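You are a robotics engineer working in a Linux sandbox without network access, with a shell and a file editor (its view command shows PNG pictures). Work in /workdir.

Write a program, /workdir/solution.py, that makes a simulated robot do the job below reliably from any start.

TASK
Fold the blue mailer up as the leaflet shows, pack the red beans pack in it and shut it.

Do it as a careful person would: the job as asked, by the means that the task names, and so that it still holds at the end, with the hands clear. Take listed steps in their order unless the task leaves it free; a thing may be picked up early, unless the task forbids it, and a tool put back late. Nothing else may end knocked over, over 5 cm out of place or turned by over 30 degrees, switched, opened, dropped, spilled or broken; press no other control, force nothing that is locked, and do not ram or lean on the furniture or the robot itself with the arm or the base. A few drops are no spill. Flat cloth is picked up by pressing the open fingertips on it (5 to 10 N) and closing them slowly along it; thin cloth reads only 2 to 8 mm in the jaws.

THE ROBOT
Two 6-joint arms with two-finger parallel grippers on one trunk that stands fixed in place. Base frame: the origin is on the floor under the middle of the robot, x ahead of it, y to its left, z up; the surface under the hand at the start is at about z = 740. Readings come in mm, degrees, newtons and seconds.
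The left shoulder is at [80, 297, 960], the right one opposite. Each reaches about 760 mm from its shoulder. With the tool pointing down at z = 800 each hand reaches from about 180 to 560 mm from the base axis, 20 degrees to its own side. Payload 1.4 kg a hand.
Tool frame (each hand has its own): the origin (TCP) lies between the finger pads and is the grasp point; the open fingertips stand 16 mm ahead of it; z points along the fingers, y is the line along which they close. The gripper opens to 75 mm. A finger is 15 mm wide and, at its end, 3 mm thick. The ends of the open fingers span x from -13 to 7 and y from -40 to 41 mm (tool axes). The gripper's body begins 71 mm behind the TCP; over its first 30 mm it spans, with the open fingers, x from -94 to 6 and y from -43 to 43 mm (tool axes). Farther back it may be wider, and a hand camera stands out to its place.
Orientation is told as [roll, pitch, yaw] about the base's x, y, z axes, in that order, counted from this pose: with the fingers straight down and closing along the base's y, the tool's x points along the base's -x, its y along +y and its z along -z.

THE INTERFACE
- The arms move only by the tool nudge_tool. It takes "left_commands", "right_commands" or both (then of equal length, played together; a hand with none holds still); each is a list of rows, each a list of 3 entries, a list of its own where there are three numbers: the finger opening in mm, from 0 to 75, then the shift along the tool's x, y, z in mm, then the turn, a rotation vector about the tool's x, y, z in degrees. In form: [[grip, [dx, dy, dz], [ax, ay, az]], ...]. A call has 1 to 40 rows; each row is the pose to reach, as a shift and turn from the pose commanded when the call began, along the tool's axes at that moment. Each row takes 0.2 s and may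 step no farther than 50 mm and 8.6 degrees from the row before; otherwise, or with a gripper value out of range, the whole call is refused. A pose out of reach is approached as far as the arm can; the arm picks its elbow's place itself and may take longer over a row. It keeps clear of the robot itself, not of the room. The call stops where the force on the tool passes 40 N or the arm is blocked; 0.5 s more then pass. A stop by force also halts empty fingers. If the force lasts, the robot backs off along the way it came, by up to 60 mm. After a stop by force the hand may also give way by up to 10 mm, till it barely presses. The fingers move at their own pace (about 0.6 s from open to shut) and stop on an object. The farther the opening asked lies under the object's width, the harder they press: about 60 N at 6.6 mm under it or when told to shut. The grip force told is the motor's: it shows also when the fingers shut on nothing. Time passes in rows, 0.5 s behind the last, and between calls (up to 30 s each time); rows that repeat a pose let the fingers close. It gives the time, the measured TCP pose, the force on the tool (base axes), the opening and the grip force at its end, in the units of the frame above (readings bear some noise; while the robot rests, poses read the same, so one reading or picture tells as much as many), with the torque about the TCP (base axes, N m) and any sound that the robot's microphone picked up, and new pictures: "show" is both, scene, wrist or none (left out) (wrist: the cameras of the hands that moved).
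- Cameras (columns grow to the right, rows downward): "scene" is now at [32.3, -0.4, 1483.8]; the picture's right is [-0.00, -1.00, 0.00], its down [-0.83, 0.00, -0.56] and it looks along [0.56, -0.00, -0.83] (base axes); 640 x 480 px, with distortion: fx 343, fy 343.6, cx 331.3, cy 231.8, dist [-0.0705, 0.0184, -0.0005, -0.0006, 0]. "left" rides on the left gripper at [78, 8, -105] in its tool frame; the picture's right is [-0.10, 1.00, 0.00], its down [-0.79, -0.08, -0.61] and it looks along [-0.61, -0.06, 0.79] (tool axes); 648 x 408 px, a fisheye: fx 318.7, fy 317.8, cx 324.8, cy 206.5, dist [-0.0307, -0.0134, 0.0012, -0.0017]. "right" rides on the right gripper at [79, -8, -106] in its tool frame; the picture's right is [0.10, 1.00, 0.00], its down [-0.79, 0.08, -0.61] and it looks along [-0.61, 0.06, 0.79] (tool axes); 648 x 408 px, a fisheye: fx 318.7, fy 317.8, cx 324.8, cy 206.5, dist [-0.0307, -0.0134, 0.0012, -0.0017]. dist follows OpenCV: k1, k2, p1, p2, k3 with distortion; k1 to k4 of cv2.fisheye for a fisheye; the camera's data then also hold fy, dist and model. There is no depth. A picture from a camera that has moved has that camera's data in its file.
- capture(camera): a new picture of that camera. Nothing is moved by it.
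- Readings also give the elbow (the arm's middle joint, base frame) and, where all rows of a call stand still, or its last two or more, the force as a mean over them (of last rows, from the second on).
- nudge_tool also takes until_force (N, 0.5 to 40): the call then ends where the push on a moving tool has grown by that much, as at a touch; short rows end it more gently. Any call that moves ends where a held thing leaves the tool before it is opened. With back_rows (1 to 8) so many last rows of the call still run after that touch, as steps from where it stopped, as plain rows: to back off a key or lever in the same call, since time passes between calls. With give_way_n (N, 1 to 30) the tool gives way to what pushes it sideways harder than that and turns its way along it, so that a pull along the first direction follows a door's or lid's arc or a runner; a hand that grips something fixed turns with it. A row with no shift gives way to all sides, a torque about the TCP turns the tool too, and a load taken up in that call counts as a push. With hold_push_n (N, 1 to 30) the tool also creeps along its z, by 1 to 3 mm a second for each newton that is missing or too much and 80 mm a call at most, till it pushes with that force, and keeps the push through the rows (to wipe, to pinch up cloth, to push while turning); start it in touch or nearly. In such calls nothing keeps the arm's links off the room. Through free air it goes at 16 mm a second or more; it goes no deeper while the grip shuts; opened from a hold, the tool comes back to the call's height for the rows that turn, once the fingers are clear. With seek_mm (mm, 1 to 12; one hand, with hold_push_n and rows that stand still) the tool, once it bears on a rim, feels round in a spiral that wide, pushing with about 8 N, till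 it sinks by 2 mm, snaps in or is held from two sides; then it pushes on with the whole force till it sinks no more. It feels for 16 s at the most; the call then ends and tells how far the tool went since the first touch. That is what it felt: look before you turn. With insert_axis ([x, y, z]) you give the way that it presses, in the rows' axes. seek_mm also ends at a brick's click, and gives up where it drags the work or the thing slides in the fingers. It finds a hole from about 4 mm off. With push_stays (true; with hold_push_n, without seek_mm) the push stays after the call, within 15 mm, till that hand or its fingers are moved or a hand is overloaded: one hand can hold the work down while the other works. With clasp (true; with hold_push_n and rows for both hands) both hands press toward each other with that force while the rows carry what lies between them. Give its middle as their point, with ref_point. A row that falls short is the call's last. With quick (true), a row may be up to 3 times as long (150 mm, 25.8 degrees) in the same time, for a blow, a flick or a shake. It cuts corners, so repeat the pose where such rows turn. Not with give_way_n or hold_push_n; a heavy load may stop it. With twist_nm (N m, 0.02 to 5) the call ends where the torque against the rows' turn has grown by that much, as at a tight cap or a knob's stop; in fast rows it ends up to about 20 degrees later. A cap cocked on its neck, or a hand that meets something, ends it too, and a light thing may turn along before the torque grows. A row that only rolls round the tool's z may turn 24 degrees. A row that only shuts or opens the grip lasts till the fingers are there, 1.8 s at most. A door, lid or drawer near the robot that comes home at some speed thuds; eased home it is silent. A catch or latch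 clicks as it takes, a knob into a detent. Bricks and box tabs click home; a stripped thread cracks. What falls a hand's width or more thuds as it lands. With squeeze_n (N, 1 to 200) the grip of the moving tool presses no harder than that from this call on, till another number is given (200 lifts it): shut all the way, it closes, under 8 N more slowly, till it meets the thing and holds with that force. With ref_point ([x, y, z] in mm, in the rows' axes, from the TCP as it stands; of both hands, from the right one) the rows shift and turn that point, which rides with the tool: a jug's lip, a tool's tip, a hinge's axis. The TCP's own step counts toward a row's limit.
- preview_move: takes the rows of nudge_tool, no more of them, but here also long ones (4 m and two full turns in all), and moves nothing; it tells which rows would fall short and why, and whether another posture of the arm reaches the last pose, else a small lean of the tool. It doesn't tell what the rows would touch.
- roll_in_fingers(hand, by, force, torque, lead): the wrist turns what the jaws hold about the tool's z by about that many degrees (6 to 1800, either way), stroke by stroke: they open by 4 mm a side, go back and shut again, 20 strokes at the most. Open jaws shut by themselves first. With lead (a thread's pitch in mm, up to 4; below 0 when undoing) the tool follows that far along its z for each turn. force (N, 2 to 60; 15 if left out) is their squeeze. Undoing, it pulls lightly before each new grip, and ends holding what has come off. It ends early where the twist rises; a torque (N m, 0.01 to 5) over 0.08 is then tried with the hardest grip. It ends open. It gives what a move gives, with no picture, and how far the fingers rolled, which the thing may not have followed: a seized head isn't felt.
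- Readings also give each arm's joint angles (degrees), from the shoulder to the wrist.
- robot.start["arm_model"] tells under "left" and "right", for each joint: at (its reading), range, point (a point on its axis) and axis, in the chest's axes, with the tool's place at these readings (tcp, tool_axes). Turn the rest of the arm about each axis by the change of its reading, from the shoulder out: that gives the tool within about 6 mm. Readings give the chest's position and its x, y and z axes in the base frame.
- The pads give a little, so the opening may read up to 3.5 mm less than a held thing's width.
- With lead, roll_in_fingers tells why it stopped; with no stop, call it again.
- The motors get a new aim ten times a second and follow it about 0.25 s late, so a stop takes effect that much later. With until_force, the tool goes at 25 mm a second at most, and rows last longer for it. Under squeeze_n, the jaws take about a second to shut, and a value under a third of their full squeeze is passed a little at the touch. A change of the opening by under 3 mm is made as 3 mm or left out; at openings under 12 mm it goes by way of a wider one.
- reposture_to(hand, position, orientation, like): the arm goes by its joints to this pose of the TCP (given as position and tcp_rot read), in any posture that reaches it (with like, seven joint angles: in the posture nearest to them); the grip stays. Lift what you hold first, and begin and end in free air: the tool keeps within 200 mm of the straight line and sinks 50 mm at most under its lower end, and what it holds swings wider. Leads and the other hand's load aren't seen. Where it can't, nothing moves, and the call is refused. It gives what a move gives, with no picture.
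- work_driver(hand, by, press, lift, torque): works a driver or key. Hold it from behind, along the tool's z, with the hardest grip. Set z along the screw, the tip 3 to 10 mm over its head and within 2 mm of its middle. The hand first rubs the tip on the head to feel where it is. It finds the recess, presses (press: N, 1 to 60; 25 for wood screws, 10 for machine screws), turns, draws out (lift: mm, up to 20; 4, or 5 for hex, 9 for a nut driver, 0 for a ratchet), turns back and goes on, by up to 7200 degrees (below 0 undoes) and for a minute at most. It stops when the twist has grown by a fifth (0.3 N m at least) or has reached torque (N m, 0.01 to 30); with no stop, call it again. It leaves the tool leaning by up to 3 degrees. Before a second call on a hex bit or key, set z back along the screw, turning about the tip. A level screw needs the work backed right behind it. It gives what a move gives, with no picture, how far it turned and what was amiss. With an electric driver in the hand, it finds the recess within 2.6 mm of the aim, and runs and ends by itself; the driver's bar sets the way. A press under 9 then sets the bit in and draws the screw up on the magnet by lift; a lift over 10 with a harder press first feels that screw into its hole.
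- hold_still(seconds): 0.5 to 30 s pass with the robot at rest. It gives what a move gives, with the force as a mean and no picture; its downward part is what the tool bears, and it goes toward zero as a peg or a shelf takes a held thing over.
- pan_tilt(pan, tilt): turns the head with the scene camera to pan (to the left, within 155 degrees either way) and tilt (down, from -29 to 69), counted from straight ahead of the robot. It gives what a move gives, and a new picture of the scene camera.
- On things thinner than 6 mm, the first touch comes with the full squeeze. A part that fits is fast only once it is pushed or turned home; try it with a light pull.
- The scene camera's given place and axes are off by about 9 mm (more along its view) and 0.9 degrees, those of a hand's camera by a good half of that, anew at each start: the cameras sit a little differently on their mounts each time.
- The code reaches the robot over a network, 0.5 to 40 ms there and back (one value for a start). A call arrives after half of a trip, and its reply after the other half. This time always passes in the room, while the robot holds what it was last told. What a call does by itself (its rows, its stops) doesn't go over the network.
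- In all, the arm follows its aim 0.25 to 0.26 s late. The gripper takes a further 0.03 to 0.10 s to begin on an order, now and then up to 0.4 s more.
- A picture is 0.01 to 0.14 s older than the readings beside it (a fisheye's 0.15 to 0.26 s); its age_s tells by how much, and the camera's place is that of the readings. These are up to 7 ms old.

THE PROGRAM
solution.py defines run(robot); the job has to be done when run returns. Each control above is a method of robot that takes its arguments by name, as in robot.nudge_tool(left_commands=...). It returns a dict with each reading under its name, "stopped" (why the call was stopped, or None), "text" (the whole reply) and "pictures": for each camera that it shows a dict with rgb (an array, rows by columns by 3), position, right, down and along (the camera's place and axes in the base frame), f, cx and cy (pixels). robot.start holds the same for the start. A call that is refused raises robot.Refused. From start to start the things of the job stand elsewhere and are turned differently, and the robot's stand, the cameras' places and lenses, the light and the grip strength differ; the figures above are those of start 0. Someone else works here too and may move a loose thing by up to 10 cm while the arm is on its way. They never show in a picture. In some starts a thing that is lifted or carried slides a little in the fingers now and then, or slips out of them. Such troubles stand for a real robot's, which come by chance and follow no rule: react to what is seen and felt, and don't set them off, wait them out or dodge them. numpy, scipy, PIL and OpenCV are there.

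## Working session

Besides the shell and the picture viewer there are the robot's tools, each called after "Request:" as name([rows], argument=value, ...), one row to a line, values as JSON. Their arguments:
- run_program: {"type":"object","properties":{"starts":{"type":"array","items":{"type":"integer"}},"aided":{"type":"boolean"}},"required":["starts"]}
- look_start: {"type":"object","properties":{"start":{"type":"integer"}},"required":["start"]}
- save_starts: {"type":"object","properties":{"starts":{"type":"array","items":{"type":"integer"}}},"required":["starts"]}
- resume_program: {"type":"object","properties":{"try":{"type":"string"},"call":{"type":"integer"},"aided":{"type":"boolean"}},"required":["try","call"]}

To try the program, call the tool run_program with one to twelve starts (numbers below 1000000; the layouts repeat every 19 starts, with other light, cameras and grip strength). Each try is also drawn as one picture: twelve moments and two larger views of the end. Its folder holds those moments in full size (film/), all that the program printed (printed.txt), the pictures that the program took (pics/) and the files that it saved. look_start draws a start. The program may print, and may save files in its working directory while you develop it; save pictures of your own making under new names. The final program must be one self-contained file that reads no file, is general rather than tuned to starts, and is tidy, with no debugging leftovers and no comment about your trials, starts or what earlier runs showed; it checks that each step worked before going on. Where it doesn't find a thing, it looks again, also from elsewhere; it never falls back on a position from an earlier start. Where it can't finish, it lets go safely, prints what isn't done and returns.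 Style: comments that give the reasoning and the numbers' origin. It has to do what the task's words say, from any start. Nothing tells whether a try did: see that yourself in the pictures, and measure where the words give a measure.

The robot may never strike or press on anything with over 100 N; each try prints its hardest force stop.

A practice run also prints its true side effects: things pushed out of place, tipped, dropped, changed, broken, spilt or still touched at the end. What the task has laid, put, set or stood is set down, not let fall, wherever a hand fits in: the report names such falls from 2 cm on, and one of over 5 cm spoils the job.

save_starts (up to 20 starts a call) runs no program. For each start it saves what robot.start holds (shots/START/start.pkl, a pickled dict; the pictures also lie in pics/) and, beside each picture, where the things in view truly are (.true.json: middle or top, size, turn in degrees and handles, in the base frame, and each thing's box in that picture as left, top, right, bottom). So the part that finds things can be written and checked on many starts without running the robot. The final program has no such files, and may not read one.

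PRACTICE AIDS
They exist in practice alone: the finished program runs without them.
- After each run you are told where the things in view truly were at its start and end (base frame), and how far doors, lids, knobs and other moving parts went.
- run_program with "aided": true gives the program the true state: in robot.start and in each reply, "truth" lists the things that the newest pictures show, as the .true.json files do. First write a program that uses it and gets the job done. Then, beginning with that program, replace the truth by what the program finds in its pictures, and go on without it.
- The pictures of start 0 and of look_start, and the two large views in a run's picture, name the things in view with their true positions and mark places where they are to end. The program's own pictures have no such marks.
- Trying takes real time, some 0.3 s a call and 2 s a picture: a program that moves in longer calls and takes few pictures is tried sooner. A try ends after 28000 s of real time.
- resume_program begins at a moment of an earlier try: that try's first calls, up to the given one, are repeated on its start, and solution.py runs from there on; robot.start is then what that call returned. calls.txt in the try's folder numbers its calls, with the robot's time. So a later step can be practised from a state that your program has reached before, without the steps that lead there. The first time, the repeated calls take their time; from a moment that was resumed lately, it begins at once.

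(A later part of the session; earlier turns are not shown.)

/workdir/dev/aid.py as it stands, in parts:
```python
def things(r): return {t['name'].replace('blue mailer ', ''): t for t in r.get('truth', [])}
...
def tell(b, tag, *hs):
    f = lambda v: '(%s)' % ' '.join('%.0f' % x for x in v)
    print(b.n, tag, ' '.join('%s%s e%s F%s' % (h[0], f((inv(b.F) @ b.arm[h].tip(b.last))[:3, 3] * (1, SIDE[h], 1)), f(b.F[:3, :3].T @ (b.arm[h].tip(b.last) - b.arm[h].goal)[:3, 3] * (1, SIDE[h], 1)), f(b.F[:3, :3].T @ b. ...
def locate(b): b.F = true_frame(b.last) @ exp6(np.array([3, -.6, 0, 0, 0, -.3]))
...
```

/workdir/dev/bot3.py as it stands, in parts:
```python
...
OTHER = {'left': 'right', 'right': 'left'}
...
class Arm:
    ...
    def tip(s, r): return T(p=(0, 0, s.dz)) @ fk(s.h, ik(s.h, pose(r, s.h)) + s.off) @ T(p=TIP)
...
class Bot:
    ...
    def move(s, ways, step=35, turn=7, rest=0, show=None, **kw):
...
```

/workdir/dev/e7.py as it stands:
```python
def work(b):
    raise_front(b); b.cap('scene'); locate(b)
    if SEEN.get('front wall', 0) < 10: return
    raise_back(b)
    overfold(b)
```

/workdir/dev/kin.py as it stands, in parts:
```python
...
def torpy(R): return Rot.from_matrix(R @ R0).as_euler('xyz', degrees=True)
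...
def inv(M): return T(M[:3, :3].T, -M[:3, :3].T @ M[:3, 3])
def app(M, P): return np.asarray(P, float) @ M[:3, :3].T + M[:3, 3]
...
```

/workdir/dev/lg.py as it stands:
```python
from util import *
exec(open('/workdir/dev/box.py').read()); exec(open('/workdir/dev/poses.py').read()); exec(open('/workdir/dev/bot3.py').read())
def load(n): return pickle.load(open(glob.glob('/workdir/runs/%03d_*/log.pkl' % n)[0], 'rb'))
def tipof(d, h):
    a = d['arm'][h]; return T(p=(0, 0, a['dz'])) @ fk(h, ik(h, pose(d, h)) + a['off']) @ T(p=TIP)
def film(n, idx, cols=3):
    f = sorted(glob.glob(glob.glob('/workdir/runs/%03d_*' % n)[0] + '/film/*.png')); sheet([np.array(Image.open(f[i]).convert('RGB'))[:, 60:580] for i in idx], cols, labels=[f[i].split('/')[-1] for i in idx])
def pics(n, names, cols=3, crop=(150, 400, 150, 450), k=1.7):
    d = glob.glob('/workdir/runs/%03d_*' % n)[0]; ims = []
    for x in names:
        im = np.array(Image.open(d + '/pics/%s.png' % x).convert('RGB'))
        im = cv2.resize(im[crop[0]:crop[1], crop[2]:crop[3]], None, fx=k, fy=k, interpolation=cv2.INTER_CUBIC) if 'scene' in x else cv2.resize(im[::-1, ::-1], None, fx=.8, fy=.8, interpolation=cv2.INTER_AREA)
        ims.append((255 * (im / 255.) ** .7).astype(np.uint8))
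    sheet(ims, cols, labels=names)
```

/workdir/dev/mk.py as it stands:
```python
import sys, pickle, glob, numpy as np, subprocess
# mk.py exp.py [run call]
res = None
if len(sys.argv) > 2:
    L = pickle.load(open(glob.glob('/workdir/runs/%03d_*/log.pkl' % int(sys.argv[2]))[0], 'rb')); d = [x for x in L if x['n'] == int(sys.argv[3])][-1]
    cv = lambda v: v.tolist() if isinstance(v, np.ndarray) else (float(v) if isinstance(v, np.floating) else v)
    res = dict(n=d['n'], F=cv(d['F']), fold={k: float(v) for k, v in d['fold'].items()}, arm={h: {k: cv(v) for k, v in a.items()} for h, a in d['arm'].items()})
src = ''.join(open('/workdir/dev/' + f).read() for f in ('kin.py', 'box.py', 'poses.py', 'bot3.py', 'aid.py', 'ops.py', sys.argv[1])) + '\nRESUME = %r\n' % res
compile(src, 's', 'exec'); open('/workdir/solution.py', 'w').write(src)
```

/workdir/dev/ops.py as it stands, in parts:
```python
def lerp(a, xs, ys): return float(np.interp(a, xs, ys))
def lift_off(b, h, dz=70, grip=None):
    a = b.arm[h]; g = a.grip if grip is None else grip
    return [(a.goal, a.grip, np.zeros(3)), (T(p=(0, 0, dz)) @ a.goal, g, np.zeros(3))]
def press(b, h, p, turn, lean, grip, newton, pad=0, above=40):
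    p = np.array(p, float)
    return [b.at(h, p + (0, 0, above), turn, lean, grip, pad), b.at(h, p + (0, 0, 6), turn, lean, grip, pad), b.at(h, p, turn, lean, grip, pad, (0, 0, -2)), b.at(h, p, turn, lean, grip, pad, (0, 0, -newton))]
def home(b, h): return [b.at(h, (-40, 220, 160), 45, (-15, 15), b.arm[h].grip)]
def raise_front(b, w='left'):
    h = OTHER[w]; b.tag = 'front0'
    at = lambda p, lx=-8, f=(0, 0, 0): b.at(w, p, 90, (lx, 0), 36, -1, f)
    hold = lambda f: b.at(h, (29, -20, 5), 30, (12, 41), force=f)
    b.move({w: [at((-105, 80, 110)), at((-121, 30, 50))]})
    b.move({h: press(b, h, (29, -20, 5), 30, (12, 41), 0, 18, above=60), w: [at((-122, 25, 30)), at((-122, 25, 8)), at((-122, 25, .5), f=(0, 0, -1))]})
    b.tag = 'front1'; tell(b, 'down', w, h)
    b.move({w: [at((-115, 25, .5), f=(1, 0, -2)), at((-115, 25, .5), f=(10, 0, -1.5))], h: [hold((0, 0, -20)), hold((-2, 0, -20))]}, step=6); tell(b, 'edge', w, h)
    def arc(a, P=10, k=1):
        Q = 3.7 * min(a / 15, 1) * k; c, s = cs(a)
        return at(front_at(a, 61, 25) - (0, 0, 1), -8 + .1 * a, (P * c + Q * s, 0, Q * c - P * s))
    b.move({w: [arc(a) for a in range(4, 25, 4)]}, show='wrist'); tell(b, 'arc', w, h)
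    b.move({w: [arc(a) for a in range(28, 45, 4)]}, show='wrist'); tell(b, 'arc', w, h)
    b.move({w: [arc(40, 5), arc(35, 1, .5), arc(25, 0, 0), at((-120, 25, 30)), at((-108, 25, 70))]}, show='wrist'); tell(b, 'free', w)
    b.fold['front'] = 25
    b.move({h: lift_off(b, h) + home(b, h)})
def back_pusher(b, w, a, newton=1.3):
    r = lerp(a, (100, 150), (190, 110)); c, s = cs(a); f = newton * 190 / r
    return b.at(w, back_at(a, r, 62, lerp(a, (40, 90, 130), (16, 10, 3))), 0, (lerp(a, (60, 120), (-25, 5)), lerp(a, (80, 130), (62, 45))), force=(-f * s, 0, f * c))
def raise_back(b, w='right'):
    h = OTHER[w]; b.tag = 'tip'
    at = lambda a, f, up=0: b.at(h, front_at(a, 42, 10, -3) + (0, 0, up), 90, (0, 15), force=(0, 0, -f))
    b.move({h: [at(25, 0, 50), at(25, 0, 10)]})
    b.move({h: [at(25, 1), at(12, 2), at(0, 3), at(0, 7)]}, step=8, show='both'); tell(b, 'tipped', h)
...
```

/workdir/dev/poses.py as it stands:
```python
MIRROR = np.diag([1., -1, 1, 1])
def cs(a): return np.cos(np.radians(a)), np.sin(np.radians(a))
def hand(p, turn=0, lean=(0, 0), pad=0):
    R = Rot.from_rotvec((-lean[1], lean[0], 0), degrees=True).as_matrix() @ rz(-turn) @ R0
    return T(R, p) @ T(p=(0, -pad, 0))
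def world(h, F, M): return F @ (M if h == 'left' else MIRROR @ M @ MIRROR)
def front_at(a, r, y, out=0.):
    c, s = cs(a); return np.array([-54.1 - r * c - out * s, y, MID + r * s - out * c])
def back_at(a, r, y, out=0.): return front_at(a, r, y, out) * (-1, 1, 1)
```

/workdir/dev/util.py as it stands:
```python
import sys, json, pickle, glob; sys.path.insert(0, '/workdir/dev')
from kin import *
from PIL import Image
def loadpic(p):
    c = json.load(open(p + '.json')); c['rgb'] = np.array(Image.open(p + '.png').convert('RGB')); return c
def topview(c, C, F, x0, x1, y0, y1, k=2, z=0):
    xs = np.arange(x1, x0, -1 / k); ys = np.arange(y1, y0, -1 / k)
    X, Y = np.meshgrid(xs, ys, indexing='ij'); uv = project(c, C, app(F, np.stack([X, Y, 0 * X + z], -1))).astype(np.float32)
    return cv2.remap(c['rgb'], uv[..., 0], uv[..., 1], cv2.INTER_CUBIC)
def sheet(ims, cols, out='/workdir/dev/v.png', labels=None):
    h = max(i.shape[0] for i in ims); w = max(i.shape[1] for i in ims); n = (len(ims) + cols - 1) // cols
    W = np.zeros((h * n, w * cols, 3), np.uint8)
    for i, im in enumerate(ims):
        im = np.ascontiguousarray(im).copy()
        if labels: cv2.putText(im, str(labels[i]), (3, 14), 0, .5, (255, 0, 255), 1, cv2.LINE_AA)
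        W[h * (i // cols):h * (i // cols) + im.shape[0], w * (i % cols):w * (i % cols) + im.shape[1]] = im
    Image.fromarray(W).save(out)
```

Request:
resume_program(try="018_start18", call=8, aided=true)

```text
start 18: the program ran to its end; ended at 87 s after 29 calls; force stops 0; side effects: none; picture: runs/021_start18/film.png
truly, at the start (base frame, mm): blue mailer middle [321.0, 96.0, 741.0], turned -74.0 degrees; red beans pack middle [412.0, -306.0, 758.0], turned -111.0 degrees; blue mailer inside top [325.0, 97.0, 743.0], turned -74.0 degrees; carrying knob middle [332.0, -491.0, 755.0], turned -90.0 degrees; blue mailer left outer wall middle [287.0, 221.0, 741.0], turned to -0.0 degrees (shut 90.0, open 0.0); toothpick cup middle [352.0, -571.0, 774.0], turned -90.0 degrees; blue mailer front wall middle [239.0, 73.0, 741.0], turned to 0.0 degrees (shut 90.0, open 0.0); blue mailer left front ear middle [209.0, 188.0, 741.0], turned to -0.0 degrees (shut 90.0, open 0.0); blue mailer back wall middle [404.0, 119.0, 741.0], turned to -0.0 degrees (shut 90.0, open 0.0); blue mailer left back ear middle [371.0, 233.0, 741.0], turned to 0.0 degrees (shut 90.0, open 0.0); blue mailer left wall top middle [277.0, 255.0, 741.0], turned to 0.0 degrees (shut 90.0, open 0.0); cayenne shaker middle [422.0, -501.0, 774.0], turned -90.0 degrees; blue mailer left inner wall middle [268.0, 288.0, 741.0], turned to 0.0 degrees (shut 90.0, open 0.0); blue mailer right outer wall middle [356.0, -29.0, 741.0], turned to -0.0 degrees (shut 90.0, open 0.0); blue mailer lid middle [485.0, 141.0, 741.0], turned to -0.0 degrees (shut 90.0, open 0.0); blue mailer left lid wing middle [455.0, 247.0, 741.0], turned to 0.0 degrees (shut 90.0, open 0.0)
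truly, at the end (base frame, mm): blue mailer middle [337.0, 65.0, 742.0], turned -87.0 degrees; red beans pack middle [412.0, -306.0, 758.0], turned -111.0 degrees; blue mailer inside top [341.0, 66.0, 743.0], turned -87.0 degrees; blue mailer left inner wall middle [327.0, 264.0, 742.0], turned to 0.2 degrees (shut 90.0, open 0.0); blue mailer right inner wall middle [348.0, -133.0, 743.0], turned to -0.0 degrees (shut 90.0, open 0.0); blue mailer left wall top middle [328.0, 230.0, 742.0], turned to -0.2 degrees (shut 90.0, open 0.0); blue mailer right wall top middle [346.0, -99.0, 742.0], turned to 0.1 degrees (shut 90.0, open 0.0); blue mailer left outer wall middle [330.0, 195.0, 742.0], turned to 0.0 degrees (shut 90.0, open 0.0); blue mailer right front ear middle [260.0, -58.0, 746.0], turned to 0.0 degrees (shut 90.0, open 0.0); blue mailer left front ear middle [247.0, 179.0, 746.0], turned to 0.0 degrees (shut 90.0, open 0.0); blue mailer right outer wall middle [344.0, -64.0, 742.0], turned to 0.7 degrees (shut 90.0, open 0.0); blue mailer left back ear middle [415.0, 188.0, 742.0], turned to 0.0 degrees (shut 90.0, open 0.0); blue mailer right back ear middle [428.0, -49.0, 742.0], turned to 0.0 degrees (shut 90.0, open 0.0); blue mailer front wall middle [253.0, 61.0, 746.0], turned to 8.3 degrees (shut 90.0, open 0.0); blue mailer left lid wing middle [501.0, 185.0, 742.0], turned to 0.0 degrees (shut 90.0, open 0.0); blue mailer right lid wing middle [513.0, -36.0, 742.0], turned to 0.0 degrees (shut 90.0, open 0.0)
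truly, parts that move: blue mailer left outer wall turns from 90 (shut) to 0 (open) degrees: -0 at the start, -0.2 to 1.1 on the way, 0 at the end; blue mailer front wall turns from 90 (shut) to 0 (open) degrees: 0 at the start, 0 to 20.6 on the way, 8.3 at the end; blue mailer left front ear turns from 90 (shut) to 0 (open) degrees: -0 at the start, -0 to -0 on the way, 0 at the end; blue mailer back wall turns from 90 (shut) to 0 (open) degrees: -0 at the start, -0.5 to -0 on the way, 0 at the end; blue mailer left back ear turns from 90 (shut) to 0 (open) degrees: 0 at the start, 0 to 0 on the way, 0 at the end; blue mailer left wall top turns from 90 (shut) to 0 (open) degrees: 0 at the start, -0.2 to 0.1 on the way, -0.2 at the end; blue mailer left inner wall turns from 90 (shut) to 0 (open) degrees: 0 at the start, 0 to 0.2 on the way, 0.2 at the end; blue mailer right outer wall turns from 90 (shut) to 0 (open) degrees: -0 at the start, -0 to 1.1 on the way, 0.7 at the end
10 down l(-105 27 3) e(-1 2 -0) F(0 1 4) r(21 -13 -0) e(-8 7 -5) F(-1 1 20) | M(336 61 741)1 t0 
11 edge l(-95 26 3) e(3 1 0) F(-12 4 3) r(18 -13 -1) e(-11 7 -6) F(3 1 21) | 
12 arc l(-90 25 25) e(2 0 -2) F(-10 -1 -4) r(18 -13 -1) e(-11 7 -6) F(3 1 21) | fw=21 
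13 arc l(-33 8 51) e(47 -17 7) F(0 0 -1) r(18 -13 -1) e(-11 7 -6) F(4 0 22) | fw=10 
14 free l(-92 25 71) e(-2 -0 -1) F(-0 -0 -2) | 
18 tipped l(-99 15 3) e(-2 5 -1) F(0 2 13) | M(335 62 747)1 t6 fw=6 
19 under r(235 61 38) e(-3 1 -7) F(7 -2 -3) | M(337 65 746)3 t5 low=1 row=1 
21 rests l(-92 11 90) e(-1 1 -2) F(0 1 -3) | M(337 65 742)3 t0 fw=8 
23 over r(184 59 141) e(-4 -3 4) F(6 -1 -2) | low=0 
24 over r(55 62 189) e(-9 -0 -2) F(4 -1 -2) | 
25 over r(-48 67 91) e(-10 5 -7) F(1 1 2) | 
26 over r(-60 69 19) e(-7 7 -10) F(1 0 1) | 
28 held r(-60 69 19) e(-8 7 -10) F(1 -1 1) | 
29 free r(90 172 189) e(-0 2 -1) F(-6 0 -1) | 
31 fover r(-17 -41 59) e(25 -1 6) F(2 -6 -0) | 
32 fover r(-5 -34 29) e(13 6 -5) F(-4 6 0) | 
33 fover r(-7 -31 6) e(-1 9 -5) F(-1 -1 3) | 
35 held r(-7 -31 6) e(-1 9 -6) F(-1 1 5) | 
37 free r(-41 221 159) e(-1 1 -1) F(2 -2 0) | 
real 129
```

```bash
cd /workdir/dev
python3 - <<'EOF'
s=open('ops.py').read()
a=s.index('def raise_front'); b=s.index('def back_pusher')
s=s[:a]+'''def raise_front(b, w='left'):
    h = OTHER[w]; b.tag = 'front0'
    at = lambda p, lx=-8, f=(0, 0, 0), lo=0: b.at(w, p, 90, (lx, lo), 36, -1, f)
    hold = lambda f: b.at(h, (34, -20, 5), 30, (12, 41), force=f)
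    b.move({w: [at((-105, 80, 110)), at((-121, 30, 50))]})
    b.move({h: press(b, h, (34, -20, 5), 30, (12, 41), 0, 18, above=60), w: [at((-122, 25, 30)), at((-122, 25, 8)), at((-122, 25, .5), f=(0, 0, -1))]})
    b.tag = 'front1'; tell(b, 'down', w, h)
    def arc(a, P=12):
        Q = 5.5 * min(a / 15, 1); c, s = cs(a)
        return at(front_at(a, 61, 25) - (0, 0, 1), -8, (P * c + Q * s, 0, Q * c - P * s))
    b.move({w: [at((-115, 25, .5), f=(1, 0, -2)), at((-115, 25, .5), f=(12, 0, -1.5))], h: [hold((0, 0, -20)), hold((-2, 0, -22))]}, step=6); tell(b, 'edge', w, h)
    b.move({w: [arc(a) for a in range(5, 26, 5)]}, show='wrist'); tell(b, 'arc', w, h)
    b.move({w: [at((-112, 25, 28), f=(2, 0, 0)), at((-120, 25, 28)), at((-122, 25, 15)), at((-122, 25, 2))]}, show='wrist'); tell(b, 'again', w)
    b.tag = 'front2'
    def arc(a, k=1):
        c, s = cs(a); H = lerp(a, (10, 15, 30, 60), (4, 9, 10, 7)); V = lerp(a, (10, 18, 30, 50), (0, 3, 1.5, 0))
        return at(front_at(a, 62.6, 25) - (0, 0, lerp(a, (10, 60), (9, 13))), -8, (k * H, 0, k * V), lerp(a, (20, 60), (0, 10)))
    for A in (range(10, 31, 5), range(36, 61, 6)):
        b.move({w: [arc(a) for a in A]}, show='wrist'); tell(b, 'arc', w, h)
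    b.move({w: [arc(50, .5), arc(38, .2), arc(28, 0), at((-120, 25, 25)), at((-115, 25, 50)), at((-105, 25, 80))]}, show='wrist'); tell(b, 'free', w)
    b.fold['front'] = 27
    b.move({h: lift_off(b, h) + home(b, h)})
'''+s[b:]
open('ops.py','w').write(s)
EOF
sed -i "s/< 10: return/< 15: return/" e7.py; python3 mk.py e7.py 18 8 && python3 dry.py | head -7; sed -i "s/^    if SEEN/    if 'DRY' not in globals() and SEEN/" e7.py;  python3 mk.py e7.py 18 8
```

```text
real 0
sim time 20
front0 l n25 J41: tip/front 2@20
front0 r n15 J48: cam/other 18@9
front1 l n16 J46: tip/front -2@1, plate/other 17@9, base/other 19@9
front1 r n5 J48: 
front2 l n17 J44: tip/front 0@0, plate/other 20@4
```

Request:
resume_program(try="018_start18", call=8, aided=true)

```text
start 18: the program ran to its end; ended at 25 s after 5 calls; force stops 0; side effects: kit box is still touched; picture: runs/022_start18/film.png
truly, at the start (base frame, mm): blue mailer middle [321.0, 96.0, 741.0], turned -74.0 degrees; red beans pack middle [412.0, -306.0, 758.0], turned -111.0 degrees; blue mailer inside top [325.0, 97.0, 743.0], turned -74.0 degrees; carrying knob middle [332.0, -491.0, 755.0], turned -90.0 degrees; blue mailer left outer wall middle [287.0, 221.0, 741.0], turned to -0.0 degrees (shut 90.0, open 0.0); toothpick cup middle [352.0, -571.0, 774.0], turned -90.0 degrees; blue mailer front wall middle [239.0, 73.0, 741.0], turned to 0.0 degrees (shut 90.0, open 0.0); blue mailer left front ear middle [209.0, 188.0, 741.0], turned to -0.0 degrees (shut 90.0, open 0.0); blue mailer back wall middle [404.0, 119.0, 741.0], turned to -0.0 degrees (shut 90.0, open 0.0); blue mailer left back ear middle [371.0, 233.0, 741.0], turned to 0.0 degrees (shut 90.0, open 0.0); blue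 mailer left wall top middle [277.0, 255.0, 741.0], turned to 0.0 degrees (shut 90.0, open 0.0); cayenne shaker middle [422.0, -501.0, 774.0], turned -90.0 degrees; blue mailer left inner wall middle [268.0, 288.0, 741.0], turned to 0.0 degrees (shut 90.0, open 0.0); blue mailer right outer wall middle [356.0, -29.0, 741.0], turned to -0.0 degrees (shut 90.0, open 0.0); blue mailer lid middle [485.0, 141.0, 741.0], turned to -0.0 degrees (shut 90.0, open 0.0); blue mailer left lid wing middle [455.0, 247.0, 741.0], turned to 0.0 degrees (shut 90.0, open 0.0)
truly, at the end (base frame, mm): blue mailer middle [340.0, 60.0, 741.0], turned -89.0 degrees; blue mailer inside top [344.0, 60.0, 743.0], turned -89.0 degrees; blue mailer back wall middle [425.0, 62.0, 742.0], turned to 0.0 degrees (shut 90.0, open 0.0); blue mailer front wall middle [254.0, 59.0, 742.0], turned to 0.1 degrees (shut 90.0, open 0.0); blue mailer left back ear middle [422.0, 180.0, 742.0], turned to 0.0 degrees (shut 90.0, open 0.0); blue mailer right back ear middle [426.0, -57.0, 742.0], turned to 0.1 degrees (shut 90.0, open 0.0); blue mailer left outer wall middle [337.0, 190.0, 742.0], turned to 0.1 degrees (shut 90.0, open 0.0); blue mailer lid middle [509.0, 63.0, 742.0], turned to -0.0 degrees (shut 90.0, open 0.0); blue mailer right outer wall middle [342.0, -70.0, 742.0], turned to 0.1 degrees (shut 90.0, open 0.0); blue mailer right front ear middle [257.0, -60.0, 742.0], turned to 0.0 degrees (shut 90.0, open 0.0); blue mailer left front ear middle [254.0, 178.0, 742.0], turned to 0.0 degrees (shut 90.0, open 0.0); blue mailer left wall top middle [337.0, 225.0, 742.0], turned to 0.1 degrees (shut 90.0, open 0.0); blue mailer right wall top middle [342.0, -104.0, 742.0], turned to 0.1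 degrees (shut 90.0, open 0.0); blue mailer left lid wing middle [507.0, 173.0, 742.0], turned to 0.0 degrees (shut 90.0, open 0.0); blue mailer right lid wing middle [511.0, -47.0, 742.0], turned to 0.0 degrees (shut 90.0, open 0.0); blue mailer left inner wall middle [336.0, 259.0, 742.0], turned to 0.0 degrees (shut 90.0, open 0.0)
truly, parts that move: blue mailer left outer wall turns from 90 (shut) to 0 (open) degrees: -0 at the start, -0 to 0.1 on the way, 0.1 at the end; blue mailer front wall turns from 90 (shut) to 0 (open) degrees: 0 at the start, 0 to 0.1 on the way, 0.1 at the end; blue mailer left front ear turns from 90 (shut) to 0 (open) degrees: -0 at the start, -0 to -0 on the way, 0 at the end; blue mailer back wall turns from 90 (shut) to 0 (open) degrees: -0 at the start, -0 to -0 on the way, 0 at the end; blue mailer left back ear turns from 90 (shut) to 0 (open) degrees: 0 at the start, 0 to 0 on the way, 0 at the end; blue mailer left wall top turns from 90 (shut) to 0 (open) degrees: 0 at the start, 0 to 0.1 on the way, 0.1 at the end; blue mailer left inner wall turns from 90 (shut) to 0 (open) degrees: 0 at the start, 0 to 0 on the way, 0 at the end; blue mailer right outer wall turns from 90 (shut) to 0 (open) degrees: -0 at the start, -0 to 0.1 on the way, 0.1 at the end
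10 down l(-105 27 3) e(-1 2 -0) F(-0 0 4) r(26 -13 -0) e(-8 7 -5) F(-0 2 19) | M(335 61 741)1 t0 
11 edge l(-94 25 3) e(4 0 0) F(-12 1 2) r(23 -12 -2) e(-11 8 -7) F(3 1 23) | M(336 61 741)1 t0 
12 front1 left hand out of reach, approached as far as the arm can: row 5 (row 5: the arm would meet the other arm; short by 5.0 mm and 0.0 degrees)
TROUBLE front1: short
13 end l(-23 -0 51) e(69 -25 22) F(0 0 -1) r(26 -12 -2) e(-8 8 -7) F(1 1 22) | M(340 60 741)1 t0 
real 16
```

```bash
cd /workdir/dev; cat > e8.py <<'EOF'
def work(b):
    w, h = 'left', 'right'; b.tag = 'x'
    hold = lambda f: b.at(h, (36, -15, 5), 30, (14, 42), force=f)
    b.move({h: [hold((-1, 0, -20))]})
    for P0, P1, ph, down, n in ((4, 7, 8, 2, 4), (7, 7, 8, 2, 4), (10, 10, 8, 2, 4), (4, 7, 8, 5, 4), (4, 7, 4, 2, 4), (7, 7, 4, 2, 4), (10, 10, 4, 2, 4), (4, 7, 12, 2, 4), (7, 7, 12, 2, 4), (4, 7, 8, 2, 10), (7, 7, 8, 2, 10), (4, 7, 8, 2, 2), (2, 5, 8, 2, 4)):
        g = {4: 66, 8: 36, 12: 44}[ph]
        at = lambda p, f=(0, 0, 0): b.at(w, p, 90, (-ph, 0), g, -1, f)
        b.move({w: [at((-121, 25, 12)), at((-121, 25, 6)), at((-121, 25, .5), f=(0, 0, -1)), at((-116, 25, .5), f=(1, 0, -down)), at((-116, 25, .5), f=(P0, 0, -down))]})
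        def state():
            M = inv(b.F) @ b.arm[w].tip(b.last); p = app(M, (0, -g / 2, 0)); return p, b.last[w + '_ft_force']
        p0, f0 = state()
        def arc(a):
            Q = 5.5 * min(a / 15, 1); P = P0 + (P1 - P0) * a / 10; c, s = cs(a)
            return at(front_at(a, 62, 25) - (0, 0, 1), (P * c + Q * s, 0, Q * c - P * s))
        b.move({w: [arc(a) for a in np.linspace(0, 10, n + 1)[1:]]}, show='wrist'); p1, f1 = state(); t = things(b.last); a = t['front wall']['now'] + t['blue mailer']['tilt']
        b.move({w: [arc(10)] * 8}, show='wrist'); p2, f2 = state(); a2 = things(b.last)['front wall']['now']
        print((P0, P1, ph, down, n), p0[[0, 2]], np.array(f0), '->', p1[[0, 2]], np.array(f1), 'a %.1f %.1f slip %.1f' % (a, a2, p1[2] - 62.6 * cs(a)[1]))
        b.move({w: [at((-116, 25, 14), (1, 0, 0)), at((-121, 25, 14))]}, show='wrist'); locate(b)
EOF
python3 mk.py e8.py 22 10
```

```text
(no output)
```

Request:
resume_program(try="022_start18", call=10, aided=true)

```text
start 18: the program ran to its end; ended at 107 s after 53 calls; force stops 0; side effects: kit box is still touched; picture: runs/023_start18/film.png
truly, at the start (base frame, mm): blue mailer middle [321.0, 96.0, 741.0], turned -74.0 degrees; red beans pack middle [412.0, -306.0, 758.0], turned -111.0 degrees; blue mailer inside top [325.0, 97.0, 743.0], turned -74.0 degrees; carrying knob middle [332.0, -491.0, 755.0], turned -90.0 degrees; blue mailer left outer wall middle [287.0, 221.0, 741.0], turned to -0.0 degrees (shut 90.0, open 0.0); toothpick cup middle [352.0, -571.0, 774.0], turned -90.0 degrees; blue mailer front wall middle [239.0, 73.0, 741.0], turned to 0.0 degrees (shut 90.0, open 0.0); blue mailer left front ear middle [209.0, 188.0, 741.0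], turned to -0.0 degrees (shut 90.0, open 0.0); blue mailer back wall middle [404.0, 119.0, 741.0], turned to -0.0 degrees (shut 90.0, open 0.0); blue mailer left back ear middle [371.0, 233.0, 741.0], turned to 0.0 degrees (shut 90.0, open 0.0); blue mailer left wall top middle [277.0, 255.0, 741.0], turned to 0.0 degrees (shut 90.0, open 0.0); cayenne shaker middle [422.0, -501.0, 774.0], turned -90.0 degrees; blue mailer left inner wall middle [268.0, 288.0, 741.0], turned to 0.0 degrees (shut 90.0, open 0.0); blue mailer right outer wall middle [356.0, -29.0, 741.0], turned to -0.0 degrees (shut 90.0, open 0.0); blue mailer lid middle [485.0, 141.0, 741.0], turned to -0.0 degrees (shut 90.0, open 0.0); blue mailer left lid wing middle [455.0, 247.0, 741.0], turned to 0.0 degrees (shut 90.0, open 0.0)
truly, at the end (base frame, mm): blue mailer middle [345.0, 55.0, 741.0], turned -90.0 degrees; red beans pack middle [412.0, -306.0, 758.0], turned -111.0 degrees; blue mailer inside top [349.0, 55.0, 743.0], turned -90.0 degrees; blue mailer front wall middle [260.0, 55.0, 742.0], turned to 1.0 degrees (shut 90.0, open 0.0); blue mailer back wall middle [431.0, 55.0, 742.0], turned to 0.0 degrees (shut 90.0, open 0.0); blue mailer left front ear middle [261.0, 173.0, 742.0], turned to 0.0 degrees (shut 90.0, open 0.0); blue mailer left back ear middle [429.0, 174.0, 742.0], turned to 0.1 degrees (shut 90.0, open 0.0); blue mailer right back ear middle [430.0, -64.0, 742.0], turned to 0.0 degrees (shut 90.0, open 0.0); blue mailer left outer wall middle [345.0, 185.0, 742.0], turned to 0.1 degrees (shut 90.0, open 0.0); blue mailer lid middle [515.0, 55.0, 742.0], turned to -0.0 degrees (shut 90.0, open 0.0); blue mailer right outer wall middle [346.0, -75.0, 742.0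], turned to 0.0 degrees (shut 90.0, open 0.0); blue mailer right front ear middle [261.0, -64.0, 742.0], turned to 0.0 degrees (shut 90.0, open 0.0); blue mailer left wall top middle [345.0, 220.0, 742.0], turned to 0.1 degrees (shut 90.0, open 0.0); blue mailer right wall top middle [346.0, -110.0, 742.0], turned to 0.1 degrees (shut 90.0, open 0.0); blue mailer left lid wing middle [515.0, 165.0, 742.0], turned to 0.0 degrees (shut 90.0, open 0.0); blue mailer right lid wing middle [515.0, -55.0, 742.0], turned to 0.0 degrees (shut 90.0, open 0.0)
truly, parts that move: blue mailer left outer wall turns from 90 (shut) to 0 (open) degrees: -0 at the start, -0 to 0.1 on the way, 0.1 at the end; blue mailer front wall turns from 90 (shut) to 0 (open) degrees: 0 at the start, 0 to 10.6 on the way, 1 at the end; blue mailer left front ear turns from 90 (shut) to 0 (open) degrees: -0 at the start, -0 to -0 on the way, 0 at the end; blue mailer back wall turns from 90 (shut) to 0 (open) degrees: -0 at the start, -0 to -0 on the way, 0 at the end; blue mailer left back ear turns from 90 (shut) to 0 (open) degrees: 0 at the start, 0 to 0.1 on the way, 0.1 at the end; blue mailer left wall top turns from 90 (shut) to 0 (open) degrees: 0 at the start, 0 to 0.1 on the way, 0.1 at the end; blue mailer left inner wall turns from 90 (shut) to 0 (open) degrees: 0 at the start, 0 to 0 on the way, 0 at the end; blue mailer right outer wall turns from 90 (shut) to 0 (open) degrees: -0 at the start, -0 to 0.1 on the way, 0 at the end
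(4, 7, 8, 2, 4) [-114.2    0.4] [-4.1  0.1  1.9] -> [-111.8   12. ] [-8.6 -0.5 -4.5] a 10.2 10.3 slip 0.9
(7, 7, 8, 2, 4) [-112.5    0.1] [-7.7  2.5  5.8] -> [-111.1   11.3] [-7.5 -1.9 -3.2] a 9.7 9.8 slip 0.7
(10, 10, 8, 2, 4) [-107.8    0.3] [-11.    4.6   2.9] -> [-106.8   11.8] [-9.  -0.1 -3.2] a 9.9 10.0 slip 1.1
(4, 7, 8, 5, 4) [-113.8    0.2] [-5.8  2.   3.2] -> [-111.1   11.7] [-8.9  0.2 -4.7] a 9.9 10.1 slip 1.0
(4, 7, 4, 2, 4) [-113.6   -0.2] [-5.4  2.5  2.3] -> [-111.5   10.6] [-6.9  2.3 -4.6] a 9.3 9.5 slip 0.5
(7, 7, 4, 2, 4) [-112.6   -0.1] [-8.1  4.4  4.3] -> [-110.9   10.7] [-7.9  0.3 -4.5] a 9.4 9.5 slip 0.5
(10, 10, 4, 2, 4) [-112.3   -0.2] [-10.4   2.2   1.8] -> [-111.     9.6] [-9.9  1.1 -3.9] a 8.5 8.7 slip 0.3
(4, 7, 12, 2, 4) [-114.     0.7] [-6.4  3.   4.3] -> [-111.6   11.8] [-5.4 -2.  -3.9] a 9.5 9.6 slip 1.4
(7, 7, 12, 2, 4) [-111.5    0.9] [-6.6  4.4  1.7] -> [-109.8   12.6] [-7.2  1.8 -2.4] a 10.5 10.6 slip 1.2
(4, 7, 8, 2, 10) [-114.2    0.2] [-5.6  3.   2.7] -> [-111.9   11.3] [-7.  2. -3.] a 9.6 9.7 slip 0.9
(7, 7, 8, 2, 10) [-112.7    0.4] [-8.1  1.6  2.4] -> [-111.6   10.6] [-6.6  0.1 -4.8] a 8.9 9.0 slip 0.9
(4, 7, 8, 2, 2) [-113.7    0.2] [-6.6  3.7  1.4] -> [-111.4   11. ] [-8.1  1.4 -4.4] a 9.1 9.2 slip 1.1
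(2, 5, 8, 2, 4) [-118.5    0.2] [-3.8  2.   4.4] -> [-83.   21.6] [ 0.4 -1.9 -2.1] a 1.0 1.0 slip 20.5
real 226
```

```bash
cd /workdir/dev
python3 - <<'EOF'
s=open('ops.py').read()
s=s.replace("(34, -20, 5), 30, (12, 41)","(36, -15, 5), 30, (14, 42)")
a=s.index("    def arc(a, P=12)"); b=s.index("    b.move({w: [at((-112, 25, 28)")
s=s[:a]+'''    def arc(a):
        Q = 5.5 * min(a / 15, 1); P = lerp(a, (0, 18), (6.5, 10)); c, s = cs(a)
        return at(front_at(a, 62, 25) - (0, 0, 1), -8, (P * c + Q * s, 0, Q * c - P * s))
    b.move({w: [at((-116, 25, .5), f=(1, 0, -3)), at((-116, 25, .5), f=(6, 0, -4))], h: [hold((0, 0, -22)), hold((-1, 0, -25))]}, step=6)
    b.move({w: [at((-116, 25, .5), f=(6.5, 0, -d)) for d in (3, 2, 1)] + [arc(a) for a in (1, 3, 6, 10, 14, 18, 21)]}, rest=3, show='wrist'); tell(b, 'arc', w, h)
'''+s[b:]
s=s.replace("at((-122, 25, .5), f=(0, 0, -1))]})","at((-121, 25, .5), f=(0, 0, -1))]})")
open('ops.py','w').write(s)
EOF
python3 mk.py e7.py 18 8 && python3 dry.py | head -7
```

```text
real 0
sim time 75
front0 l n25 J41: tip/front 2@20
front0 r n15 J46: 
front1 l n19 J46: tip/front -2@0
front1 r n3 J46: 
front2 l n17 J44: tip/front 0@0
```

Request:
resume_program(try="018_start18", call=8, aided=true)

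```text
start 18: the program ran to its end; ended at 33 s after 9 calls; force stops 0; side effects: kit box is still touched; picture: runs/024_start18/film.png
truly, at the start (base frame, mm): blue mailer middle [321.0, 96.0, 741.0], turned -74.0 degrees; red beans pack middle [412.0, -306.0, 758.0], turned -111.0 degrees; blue mailer inside top [325.0, 97.0, 743.0], turned -74.0 degrees; carrying knob middle [332.0, -491.0, 755.0], turned -90.0 degrees; blue mailer left outer wall middle [287.0, 221.0, 741.0], turned to -0.0 degrees (shut 90.0, open 0.0); toothpick cup middle [352.0, -571.0, 774.0], turned -90.0 degrees; blue mailer front wall middle [239.0, 73.0, 741.0], turned to 0.0 degrees (shut 90.0, open 0.0); blue mailer left front ear middle [209.0, 188.0, 741.0], turned to -0.0 degrees (shut 90.0, open 0.0); blue mailer back wall middle [404.0, 119.0, 741.0], turned to -0.0 degrees (shut 90.0, open 0.0); blue mailer left back ear middle [371.0, 233.0, 741.0], turned to 0.0 degrees (shut 90.0, open 0.0); blue mailer left wall top middle [277.0, 255.0, 741.0], turned to 0.0 degrees (shut 90.0, open 0.0); cayenne shaker middle [422.0, -501.0, 774.0], turned -90.0 degrees; blue mailer left inner wall middle [268.0, 288.0, 741.0], turned to 0.0 degrees (shut 90.0, open 0.0); blue mailer right outer wall middle [356.0, -29.0, 741.0], turned to -0.0 degrees (shut 90.0, open 0.0); blue mailer lid middle [485.0, 141.0, 741.0], turned to -0.0 degrees (shut 90.0, open 0.0); blue mailer left lid wing middle [455.0, 247.0, 741.0], turned to 0.0 degrees (shut 90.0, open 0.0)
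truly, at the end (base frame, mm): blue mailer middle [338.0, 60.0, 741.0], turned -89.0 degrees; red beans pack middle [412.0, -306.0, 758.0], turned -111.0 degrees; blue mailer inside top [342.0, 60.0, 743.0], turned -89.0 degrees; blue mailer back wall middle [424.0, 61.0, 742.0], turned to 0.0 degrees (shut 90.0, open 0.0); blue mailer front wall middle [253.0, 59.0, 742.0], turned to 0.3 degrees (shut 90.0, open 0.0); blue mailer right back ear middle [424.0, -57.0, 742.0], turned to 0.0 degrees (shut 90.0, open 0.0); blue mailer left front ear middle [252.0, 178.0, 742.0], turned to 0.0 degrees (shut 90.0, open 0.0); blue mailer left back ear middle [420.0, 180.0, 742.0], turned to 0.1 degrees (shut 90.0, open 0.0); blue mailer lid middle [507.0, 63.0, 742.0], turned to -0.0 degrees (shut 90.0, open 0.0); blue mailer right outer wall middle [340.0, -70.0, 742.0], turned to 0.0 degrees (shut 90.0, open 0.0); blue mailer left outer wall middle [336.0, 190.0, 742.0], turned to 0.1 degrees (shut 90.0, open 0.0); blue mailer right wall top middle [340.0, -105.0, 742.0], turned to 0.1 degrees (shut 90.0, open 0.0); blue mailer right front ear middle [255.0, -60.0, 742.0], turned to 0.0 degrees (shut 90.0, open 0.0); blue mailer right lid wing middle [509.0, -48.0, 742.0], turned to 0.0 degrees (shut 90.0, open 0.0); blue mailer left wall top middle [336.0, 225.0, 742.0], turned to 0.1 degrees (shut 90.0, open 0.0); blue mailer left lid wing middle [506.0, 173.0, 742.0], turned to 0.0 degrees (shut 90.0, open 0.0)
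truly, parts that move: blue mailer left outer wall turns from 90 (shut) to 0 (open) degrees: -0 at the start, -0 to 0.1 on the way, 0.1 at the end; blue mailer front wall turns from 90 (shut) to 0 (open) degrees: 0 at the start, 0 to 0.4 on the way, 0.3 at the end; blue mailer left front ear turns from 90 (shut) to 0 (open) degrees: -0 at the start, -0 to -0 on the way, 0 at the end; blue mailer back wall turns from 90 (shut) to 0 (open) degrees: -0 at the start, -0 to -0 on the way, 0 at the end; blue mailer left back ear turns from 90 (shut) to 0 (open) degrees: 0 at the start, 0 to 0.1 on the way, 0.1 at the end; blue mailer left wall top turns from 90 (shut) to 0 (open) degrees: 0 at the start, 0 to 0.1 on the way, 0.1 at the end; blue mailer left inner wall turns from 90 (shut) to 0 (open) degrees: 0 at the start, 0 to 0 on the way, 0 at the end; blue mailer right outer wall turns from 90 (shut) to 0 (open) degrees: -0 at the start, -0 to -0 on the way, 0 at the end
10 down l(-104 27 3) e(-1 2 -0) F(-0 0 4) r(28 -9 -0) e(-8 6 -5) F(1 1 19) | M(336 61 741)1 t0 
12 arc l(-33 4 46) e(61 -21 21) F(1 -2 -2) r(27 -6 -3) e(-9 9 -8) F(1 0 26) | M(338 60 741)1 t0 
13 again l(-103 27 5) e(1 2 0) F(1 1 2) | 
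14 arc l(-33 3 47) e(57 -22 22) F(-1 -3 -1) r(27 -6 -3) e(-9 9 -8) F(1 1 26) | 
15 arc l(-24 11 61) e(43 -14 16) F(2 -4 -1) r(27 -6 -3) e(-9 9 -8) F(1 0 25) | 
16 front2 left hand out of reach, approached as far as the arm can: row 6 (row 6: the arm would meet the other arm; short by 12.0 mm and 0.0 degrees)
TROUBLE front2: short
17 end l(-90 25 72) e(-2 0 -11) F(0 -2 -2) r(27 -6 -3) e(-9 9 -8) F(1 -0 26) | 
real 33
```

```bash
cd /workdir/dev; python3 - <<'EOF'
from lg import *
for n,calls in ((18,(10,11)),(21,(10,11)),(22,(10,11)),(24,(10,11)),(23,(11,12,16,20,24))):
  for d in load(n):
    if d['n'] in calls:
        h='left'; a=d['arm'][h]; M=inv(d['F'])@tipof(d,h); g=d[h+'_opening']
        print(n,d['n'],'pad',app(M,(0,-g/2,0)),'rot',torpy(M[:3,:3]),'g',g,'F',d[h+'_ft_force'],'T',d[h+'_ft_torque'],'way',a['way'],'f',a['force'],d['right_ft_force'])
EOF
```

```text
18 10 pad [-124.5   27.5   -0.3] rot [  4.3   0.4 -89.8] g 59.5 F [-0.7, 0.1, 5.6] T [-0.05, 0.18, 0.03] way [-1.   1.   1.  -1.   0.9 -1. ] f [ 0.  0. -2.] [-4.0, -2.7, 20.7]
18 11 pad [-112.5   25.7   -0.2] rot [  5.2   0.2 -90.3] g 60.2 F [-8.5, 0.5, 0.9] T [-0.03, 0.22, 0.0] way [-1.   1.  -1.   1.   0.6 -1. ] f [ 9.   0.1 -1. ] [-1.9, -1.9, 19.4]
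21 10 pad [-122.5   26.8    0.2] rot [  7.9   0.4 -90. ] g 35.9 F [0.0, 0.6, 4.5] T [-0.06, 0.12, -0.01] way [ 1.  1.  1. -1.  1.  1.] f [ 0.  0. -1.] [-1.1, -1.5, 20.1]
21 11 pad [-112.9   25.8    0.3] rot [  8.5   0.7 -90.3] g 36.9 F [-12.1, 3.8, 2.7] T [-0.07, 0.15, -0.01] way [-1.   1.  -1.   0.6  0.5 -1. ] f [10.   0.1 -1.5] [2.8, -0.5, 21.1]
22 10 pad [-123.    27.2    0.2] rot [  7.9   0.3 -90.1] g 35.9 F [-0.1, 0.4, 4.4] T [-0.08, 0.11, -0.01] way [ 1.  1.  1. -1.  1.  1.] f [ 0.  0. -1.] [-0.2, -1.6, 18.7]
22 11 pad [-111.8   25.6    0.4] rot [  8.9   0.5 -90.5] g 37.0 F [-12.5, 1.2, 2.0] T [-0.03, 0.23, 0.0] way [-1.   1.  -1.   0.6  0.5 -1. ] f [12.   0.1 -1.5] [3.1, -0.6, 22.9]
24 10 pad [-121.6   27.3    0.1] rot [  8.    0.5 -89.9] g 35.9 F [-0.5, 0.3, 3.5] T [-0.05, 0.09, 0.03] way [-0.1  1.   1.  -1.   0.9 -0.1] f [ 0.  0. -1.] [1.1, -0.8, 19.3]
24 11 pad [-113.    25.6    0.3] rot [  8.8   0.4 -90.5] g 36.5 F [-7.6, 3.4, 4.6] T [-0.04, 0.11, 0.02] way [-1.   1.  -1.   0.1  0.5 -1. ] f [ 6.   0.1 -4. ] [0.9, -1.0, 26.6]
23 11 pad [-122.9   27.2   -0. ] rot [  7.9   0.3 -90.1] g 35.9 F [0.0, 1.1, 5.2] T [-0.06, 0.07, -0.03] way [ 1.  1.  1. -1.  1.  1.] f [ 0.  0. -1.] [-2.7, 0.4, 19.9]
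23 12 pad [-114.4   23.6    0.3] rot [  8.6   0.1 -90.1] g 36.3 F [-4.1, 0.1, 1.9] T [0.01, 0.15, 0.05] way [-1.   1.  -1.   0.1  0.5 -1. ] f [ 4.  0. -2.] [-2.5, 0.0, 20.3]
23 16 pad [-112.9   26.3    0.1] rot [  8.8   0.5 -90.5] g 36.7 F [-7.7, 2.5, 5.8] T [-0.06, 0.15, -0.07] way [-1.   1.  -1.   0.1  0.5 -1. ] f [ 7.   0.1 -2. ] [-1.9, 0.6, 19.1]
23 20 pad [-108.1   24.9    0.3] rot [  9.4   0.3 -90.4] g 36.7 F [-11.0, 4.6, 2.9] T [-0.1, 0.15, -0.01] way [-1.   1.  -1.   0.1  0.5 -1. ] f [10.   0.1 -2. ] [0.4, 0.3, 20.2]
23 24 pad [-113.9   25.2    0.2] rot [  8.4   0.3 -90.2] g 36.3 F [-5.8, 2.0, 3.2] T [-0.02, 0.05, 0.01] way [-1.   1.  -1.   0.3 -0.2 -1. ] f [ 4. -0. -5.] [0.3, -0.2, 19.1]
```

```bash
cd /workdir/dev; cat > e8.py <<'EOF'
def work(b):
    w, h = 'left', 'right'; b.tag = 'x'
    hold = lambda f: b.at(h, (36, -15, 5), 30, (14, 42), force=f)
    for N, slow, P0, ph in ((25, 1, 6, 8), (25, 0, 6, 8), (25, 1, 4, 8), (25, 1, 6, 4), (18, 1, 6, 8), (18, 0, 6, 8), (18, 1, 4, 8), (25, 0, 4, 8), (25, 0, 6, 4), (25, 0, 4, 4), (25, 0, 6, 8), (25, 0, 8, 4)):
        g = {4: 66, 8: 36, 12: 44}[ph]; P1 = 8
        at = lambda p, f=(0, 0, 0): b.at(w, p, 90, (-ph, 0), g, -1, f)
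        b.move({w: [at((-121, 25, 12)), at((-121, 25, 6)), at((-121, 25, .5), f=(0, 0, -1)), at((-116, 25, .5), f=(1, 0, -3)), at((-116, 25, .5), f=(P0, 0, -3))], h: [hold((-1, 0, -N))]})
        def state():
            M = inv(b.F) @ b.arm[w].tip(b.last); p = app(M, (0, -g / 2, 0)); return p, b.last[w + '_ft_force']
        p0, f0 = state()
        def arc(a):
            Q = 5.5 * min(a / 15, 1); P = P0 + (P1 - P0) * a / 10; c, s = cs(a)
            return at(front_at(a, 62, 25) - (0, 0, 1), (P * c + Q * s, 0, Q * c - P * s))
        b.move({w: [at((-116, 25, .5), f=(P0, 0, -d)) for d in (3, 2, 1)] + [arc(a) for a in (1, 3, 6, 10)] if slow else [arc(a) for a in (2.5, 5, 7.5, 10)]}, show='wrist'); p1, f1 = state(); t = things(b.last); a = t['front wall']['now'] + t['blue mailer']['tilt']
        print((N, slow, P0, ph), p0[[0, 2]], np.array(f0), '->', p1[[0, 2]], np.array(f1), 'a %.1f slip %.1f' % (a, p1[2] - 62.6 * cs(a)[1]), t['blue mailer']['centre'][:2])
        b.move({w: [at((-116, 25, 14), (1, 0, 0)), at((-121, 25, 14))]}); locate(b)
EOF
python3 mk.py e8.py 22 10
```

```text
(no output)
```

Request:
resume_program(try="022_start18", call=10, aided=true)

```text
start 18: the program ran to its end; ended at 75 s after 36 calls; force stops 0; side effects: kit box is still touched; picture: runs/025_start18/film.png
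truly, at the start (base frame, mm): blue mailer middle [321.0, 96.0, 741.0], turned -74.0 degrees; red beans pack middle [412.0, -306.0, 758.0], turned -111.0 degrees; blue mailer inside top [325.0, 97.0, 743.0], turned -74.0 degrees; carrying knob middle [332.0, -491.0, 755.0], turned -90.0 degrees; blue mailer left outer wall middle [287.0, 221.0, 741.0], turned to -0.0 degrees (shut 90.0, open 0.0); toothpick cup middle [352.0, -571.0, 774.0], turned -90.0 degrees; blue mailer front wall middle [239.0, 73.0, 741.0], turned to 0.0 degrees (shut 90.0, open 0.0); blue mailer left front ear middle [209.0, 188.0, 741.0], turned to -0.0 degrees (shut 90.0, open 0.0); blue mailer back wall middle [404.0, 119.0, 741.0], turned to -0.0 degrees (shut 90.0, open 0.0); blue mailer left back ear middle [371.0, 233.0, 741.0], turned to 0.0 degrees (shut 90.0, open 0.0); blue mailer left wall top middle [277.0, 255.0, 741.0], turned to 0.0 degrees (shut 90.0, open 0.0); cayenne shaker middle [422.0, -501.0, 774.0], turned -90.0 degrees; blue mailer left inner wall middle [268.0, 288.0, 741.0], turned to 0.0 degrees (shut 90.0, open 0.0); blue mailer right outer wall middle [356.0, -29.0, 741.0], turned to -0.0 degrees (shut 90.0, open 0.0); blue mailer lid middle [485.0, 141.0, 741.0], turned to -0.0 degrees (shut 90.0, open 0.0); blue mailer left lid wing middle [455.0, 247.0, 741.0], turned to 0.0 degrees (shut 90.0, open 0.0)
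truly, at the end (base frame, mm): blue mailer middle [351.0, 53.0, 741.0], turned -90.0 degrees; red beans pack middle [412.0, -306.0, 758.0], turned -111.0 degrees; blue mailer inside top [355.0, 53.0, 743.0], turned -90.0 degrees; blue mailer front wall middle [266.0, 53.0, 742.0], turned to 0.2 degrees (shut 90.0, open 0.0); blue mailer back wall middle [437.0, 52.0, 742.0], turned to 0.0 degrees (shut 90.0, open 0.0); blue mailer left front ear middle [267.0, 172.0, 742.0], turned to 0.0 degrees (shut 90.0, open 0.0); blue mailer left back ear middle [436.0, 171.0, 742.0], turned to 0.1 degrees (shut 90.0, open 0.0); blue mailer right back ear middle [434.0, -67.0, 742.0], turned to 0.0 degrees (shut 90.0, open 0.0); blue mailer left outer wall middle [352.0, 183.0, 742.0], turned to 0.1 degrees (shut 90.0, open 0.0); blue mailer lid middle [520.0, 52.0, 742.0], turned to -0.0 degrees (shut 90.0, open 0.0); blue mailer right outer wall middle [350.0, -77.0, 742.0], turned to 0.1 degrees (shut 90.0, open 0.0); blue mailer right front ear middle [266.0, -66.0, 742.0], turned to 0.0 degrees (shut 90.0, open 0.0); blue mailer left wall top middle [352.0, 217.0, 742.0], turned to 0.1 degrees (shut 90.0, open 0.0); blue mailer right wall top middle [350.0, -112.0, 742.0], turned to 0.1 degrees (shut 90.0, open 0.0); blue mailer left lid wing middle [521.0, 162.0, 742.0], turned to 0.0 degrees (shut 90.0, open 0.0); blue mailer right lid wing middle [520.0, -59.0, 742.0], turned to 0.0 degrees (shut 90.0, open 0.0)
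truly, parts that move: blue mailer left outer wall turns from 90 (shut) to 0 (open) degrees: -0 at the start, -0 to 0.1 on the way, 0.1 at the end; blue mailer front wall turns from 90 (shut) to 0 (open) degrees: 0 at the start, 0 to 10.4 on the way, 0.2 at the end; blue mailer left front ear turns from 90 (shut) to 0 (open) degrees: -0 at the start, -0 to -0 on the way, 0 at the end; blue mailer back wall turns from 90 (shut) to 0 (open) degrees: -0 at the start, -0 to -0 on the way, 0 at the end; blue mailer left back ear turns from 90 (shut) to 0 (open) degrees: 0 at the start, 0 to 0.1 on the way, 0.1 at the end; blue mailer left wall top turns from 90 (shut) to 0 (open) degrees: 0 at the start, 0 to 0.1 on the way, 0.1 at the end; blue mailer left inner wall turns from 90 (shut) to 0 (open) degrees: 0 at the start, 0 to 0 on the way, 0 at the end; blue mailer right outer wall turns from 90 (shut) to 0 (open) degrees: -0 at the start, -0 to 0.1 on the way, 0.1 at the end
(25, 1, 6, 8) [-113.6    0.5] [-7.7  2.7  4.1] -> [-111.7   11.6] [-7.  -2.8 -4.6] a 9.8 slip 0.9 [335.0, 61.0]
(25, 0, 6, 8) [-112.7    0.2] [-7.4  3.8  3.2] -> [-110.8   11.6] [-9.7  1.5 -3.4] a 10.0 slip 0.7 [336.0, 61.0]
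(25, 1, 4, 8) [-114.3    0.2] [-5.9  2.4  3.5] -> [-111.4   11.4] [-9.8  1.4 -4.7] a 9.7 slip 0.9 [336.0, 61.0]
(25, 1, 6, 4) [-113.7   -0.2] [-4.3  0.4  2.4] -> [-111.9   10.1] [-8.5  1.2 -3.7] a 9.1 slip 0.2 [336.0, 61.0]
(18, 1, 6, 8) [-113.6    0.3] [-7.9  2.6  4.3] -> [-82.7  18.3] [-1.  -0.6 -1.9] a 0.0 slip 18.3 [340.0, 60.0]
(18, 0, 6, 8) [-108.8    0.5] [-7.5  3.3  5. ] -> [-106.8   12.4] [-6.6  1.3 -5.1] a 10.4 slip 1.1 [344.0, 56.0]
(18, 1, 4, 8) [-112.1    0.2] [-4.4  0.5  3.9] -> [-93.4  14.5] [-0.7  0.1 -3.1] a 0.0 slip 14.5 [350.0, 53.0]
(25, 0, 4, 8) [-112.9    0.2] [-6.1  3.6  2.8] -> [-110.2   10.4] [-8.  -1.6 -4.1] a 8.6 slip 1.1 [351.0, 53.0]
(25, 0, 6, 4) [-113.2   -0.1] [-5.6  0.9  2.6] -> [-111.4    9.7] [-8.1  0.5 -3.7] a 8.9 slip 0.1 [351.0, 53.0]
(25, 0, 4, 4) [-113.7   -0.3] [-5.6  2.6  3.1] -> [-111.2    9.7] [-9.2  1.1 -3.1] a 8.7 slip 0.3 [351.0, 53.0]
(25, 0, 6, 8) [-113.     0.2] [-7.4  1.9  2.8] -> [-111.    11.2] [-8.5 -2.7 -4.1] a 9.2 slip 1.2 [351.0, 53.0]
(25, 0, 8, 4) [-112.2   -0.3] [-8.2  1.1  4.1] -> [-110.8   10.4] [-8.3  0.3 -4.7] a 9.1 slip 0.5 [351.0, 53.0]
real 122
```

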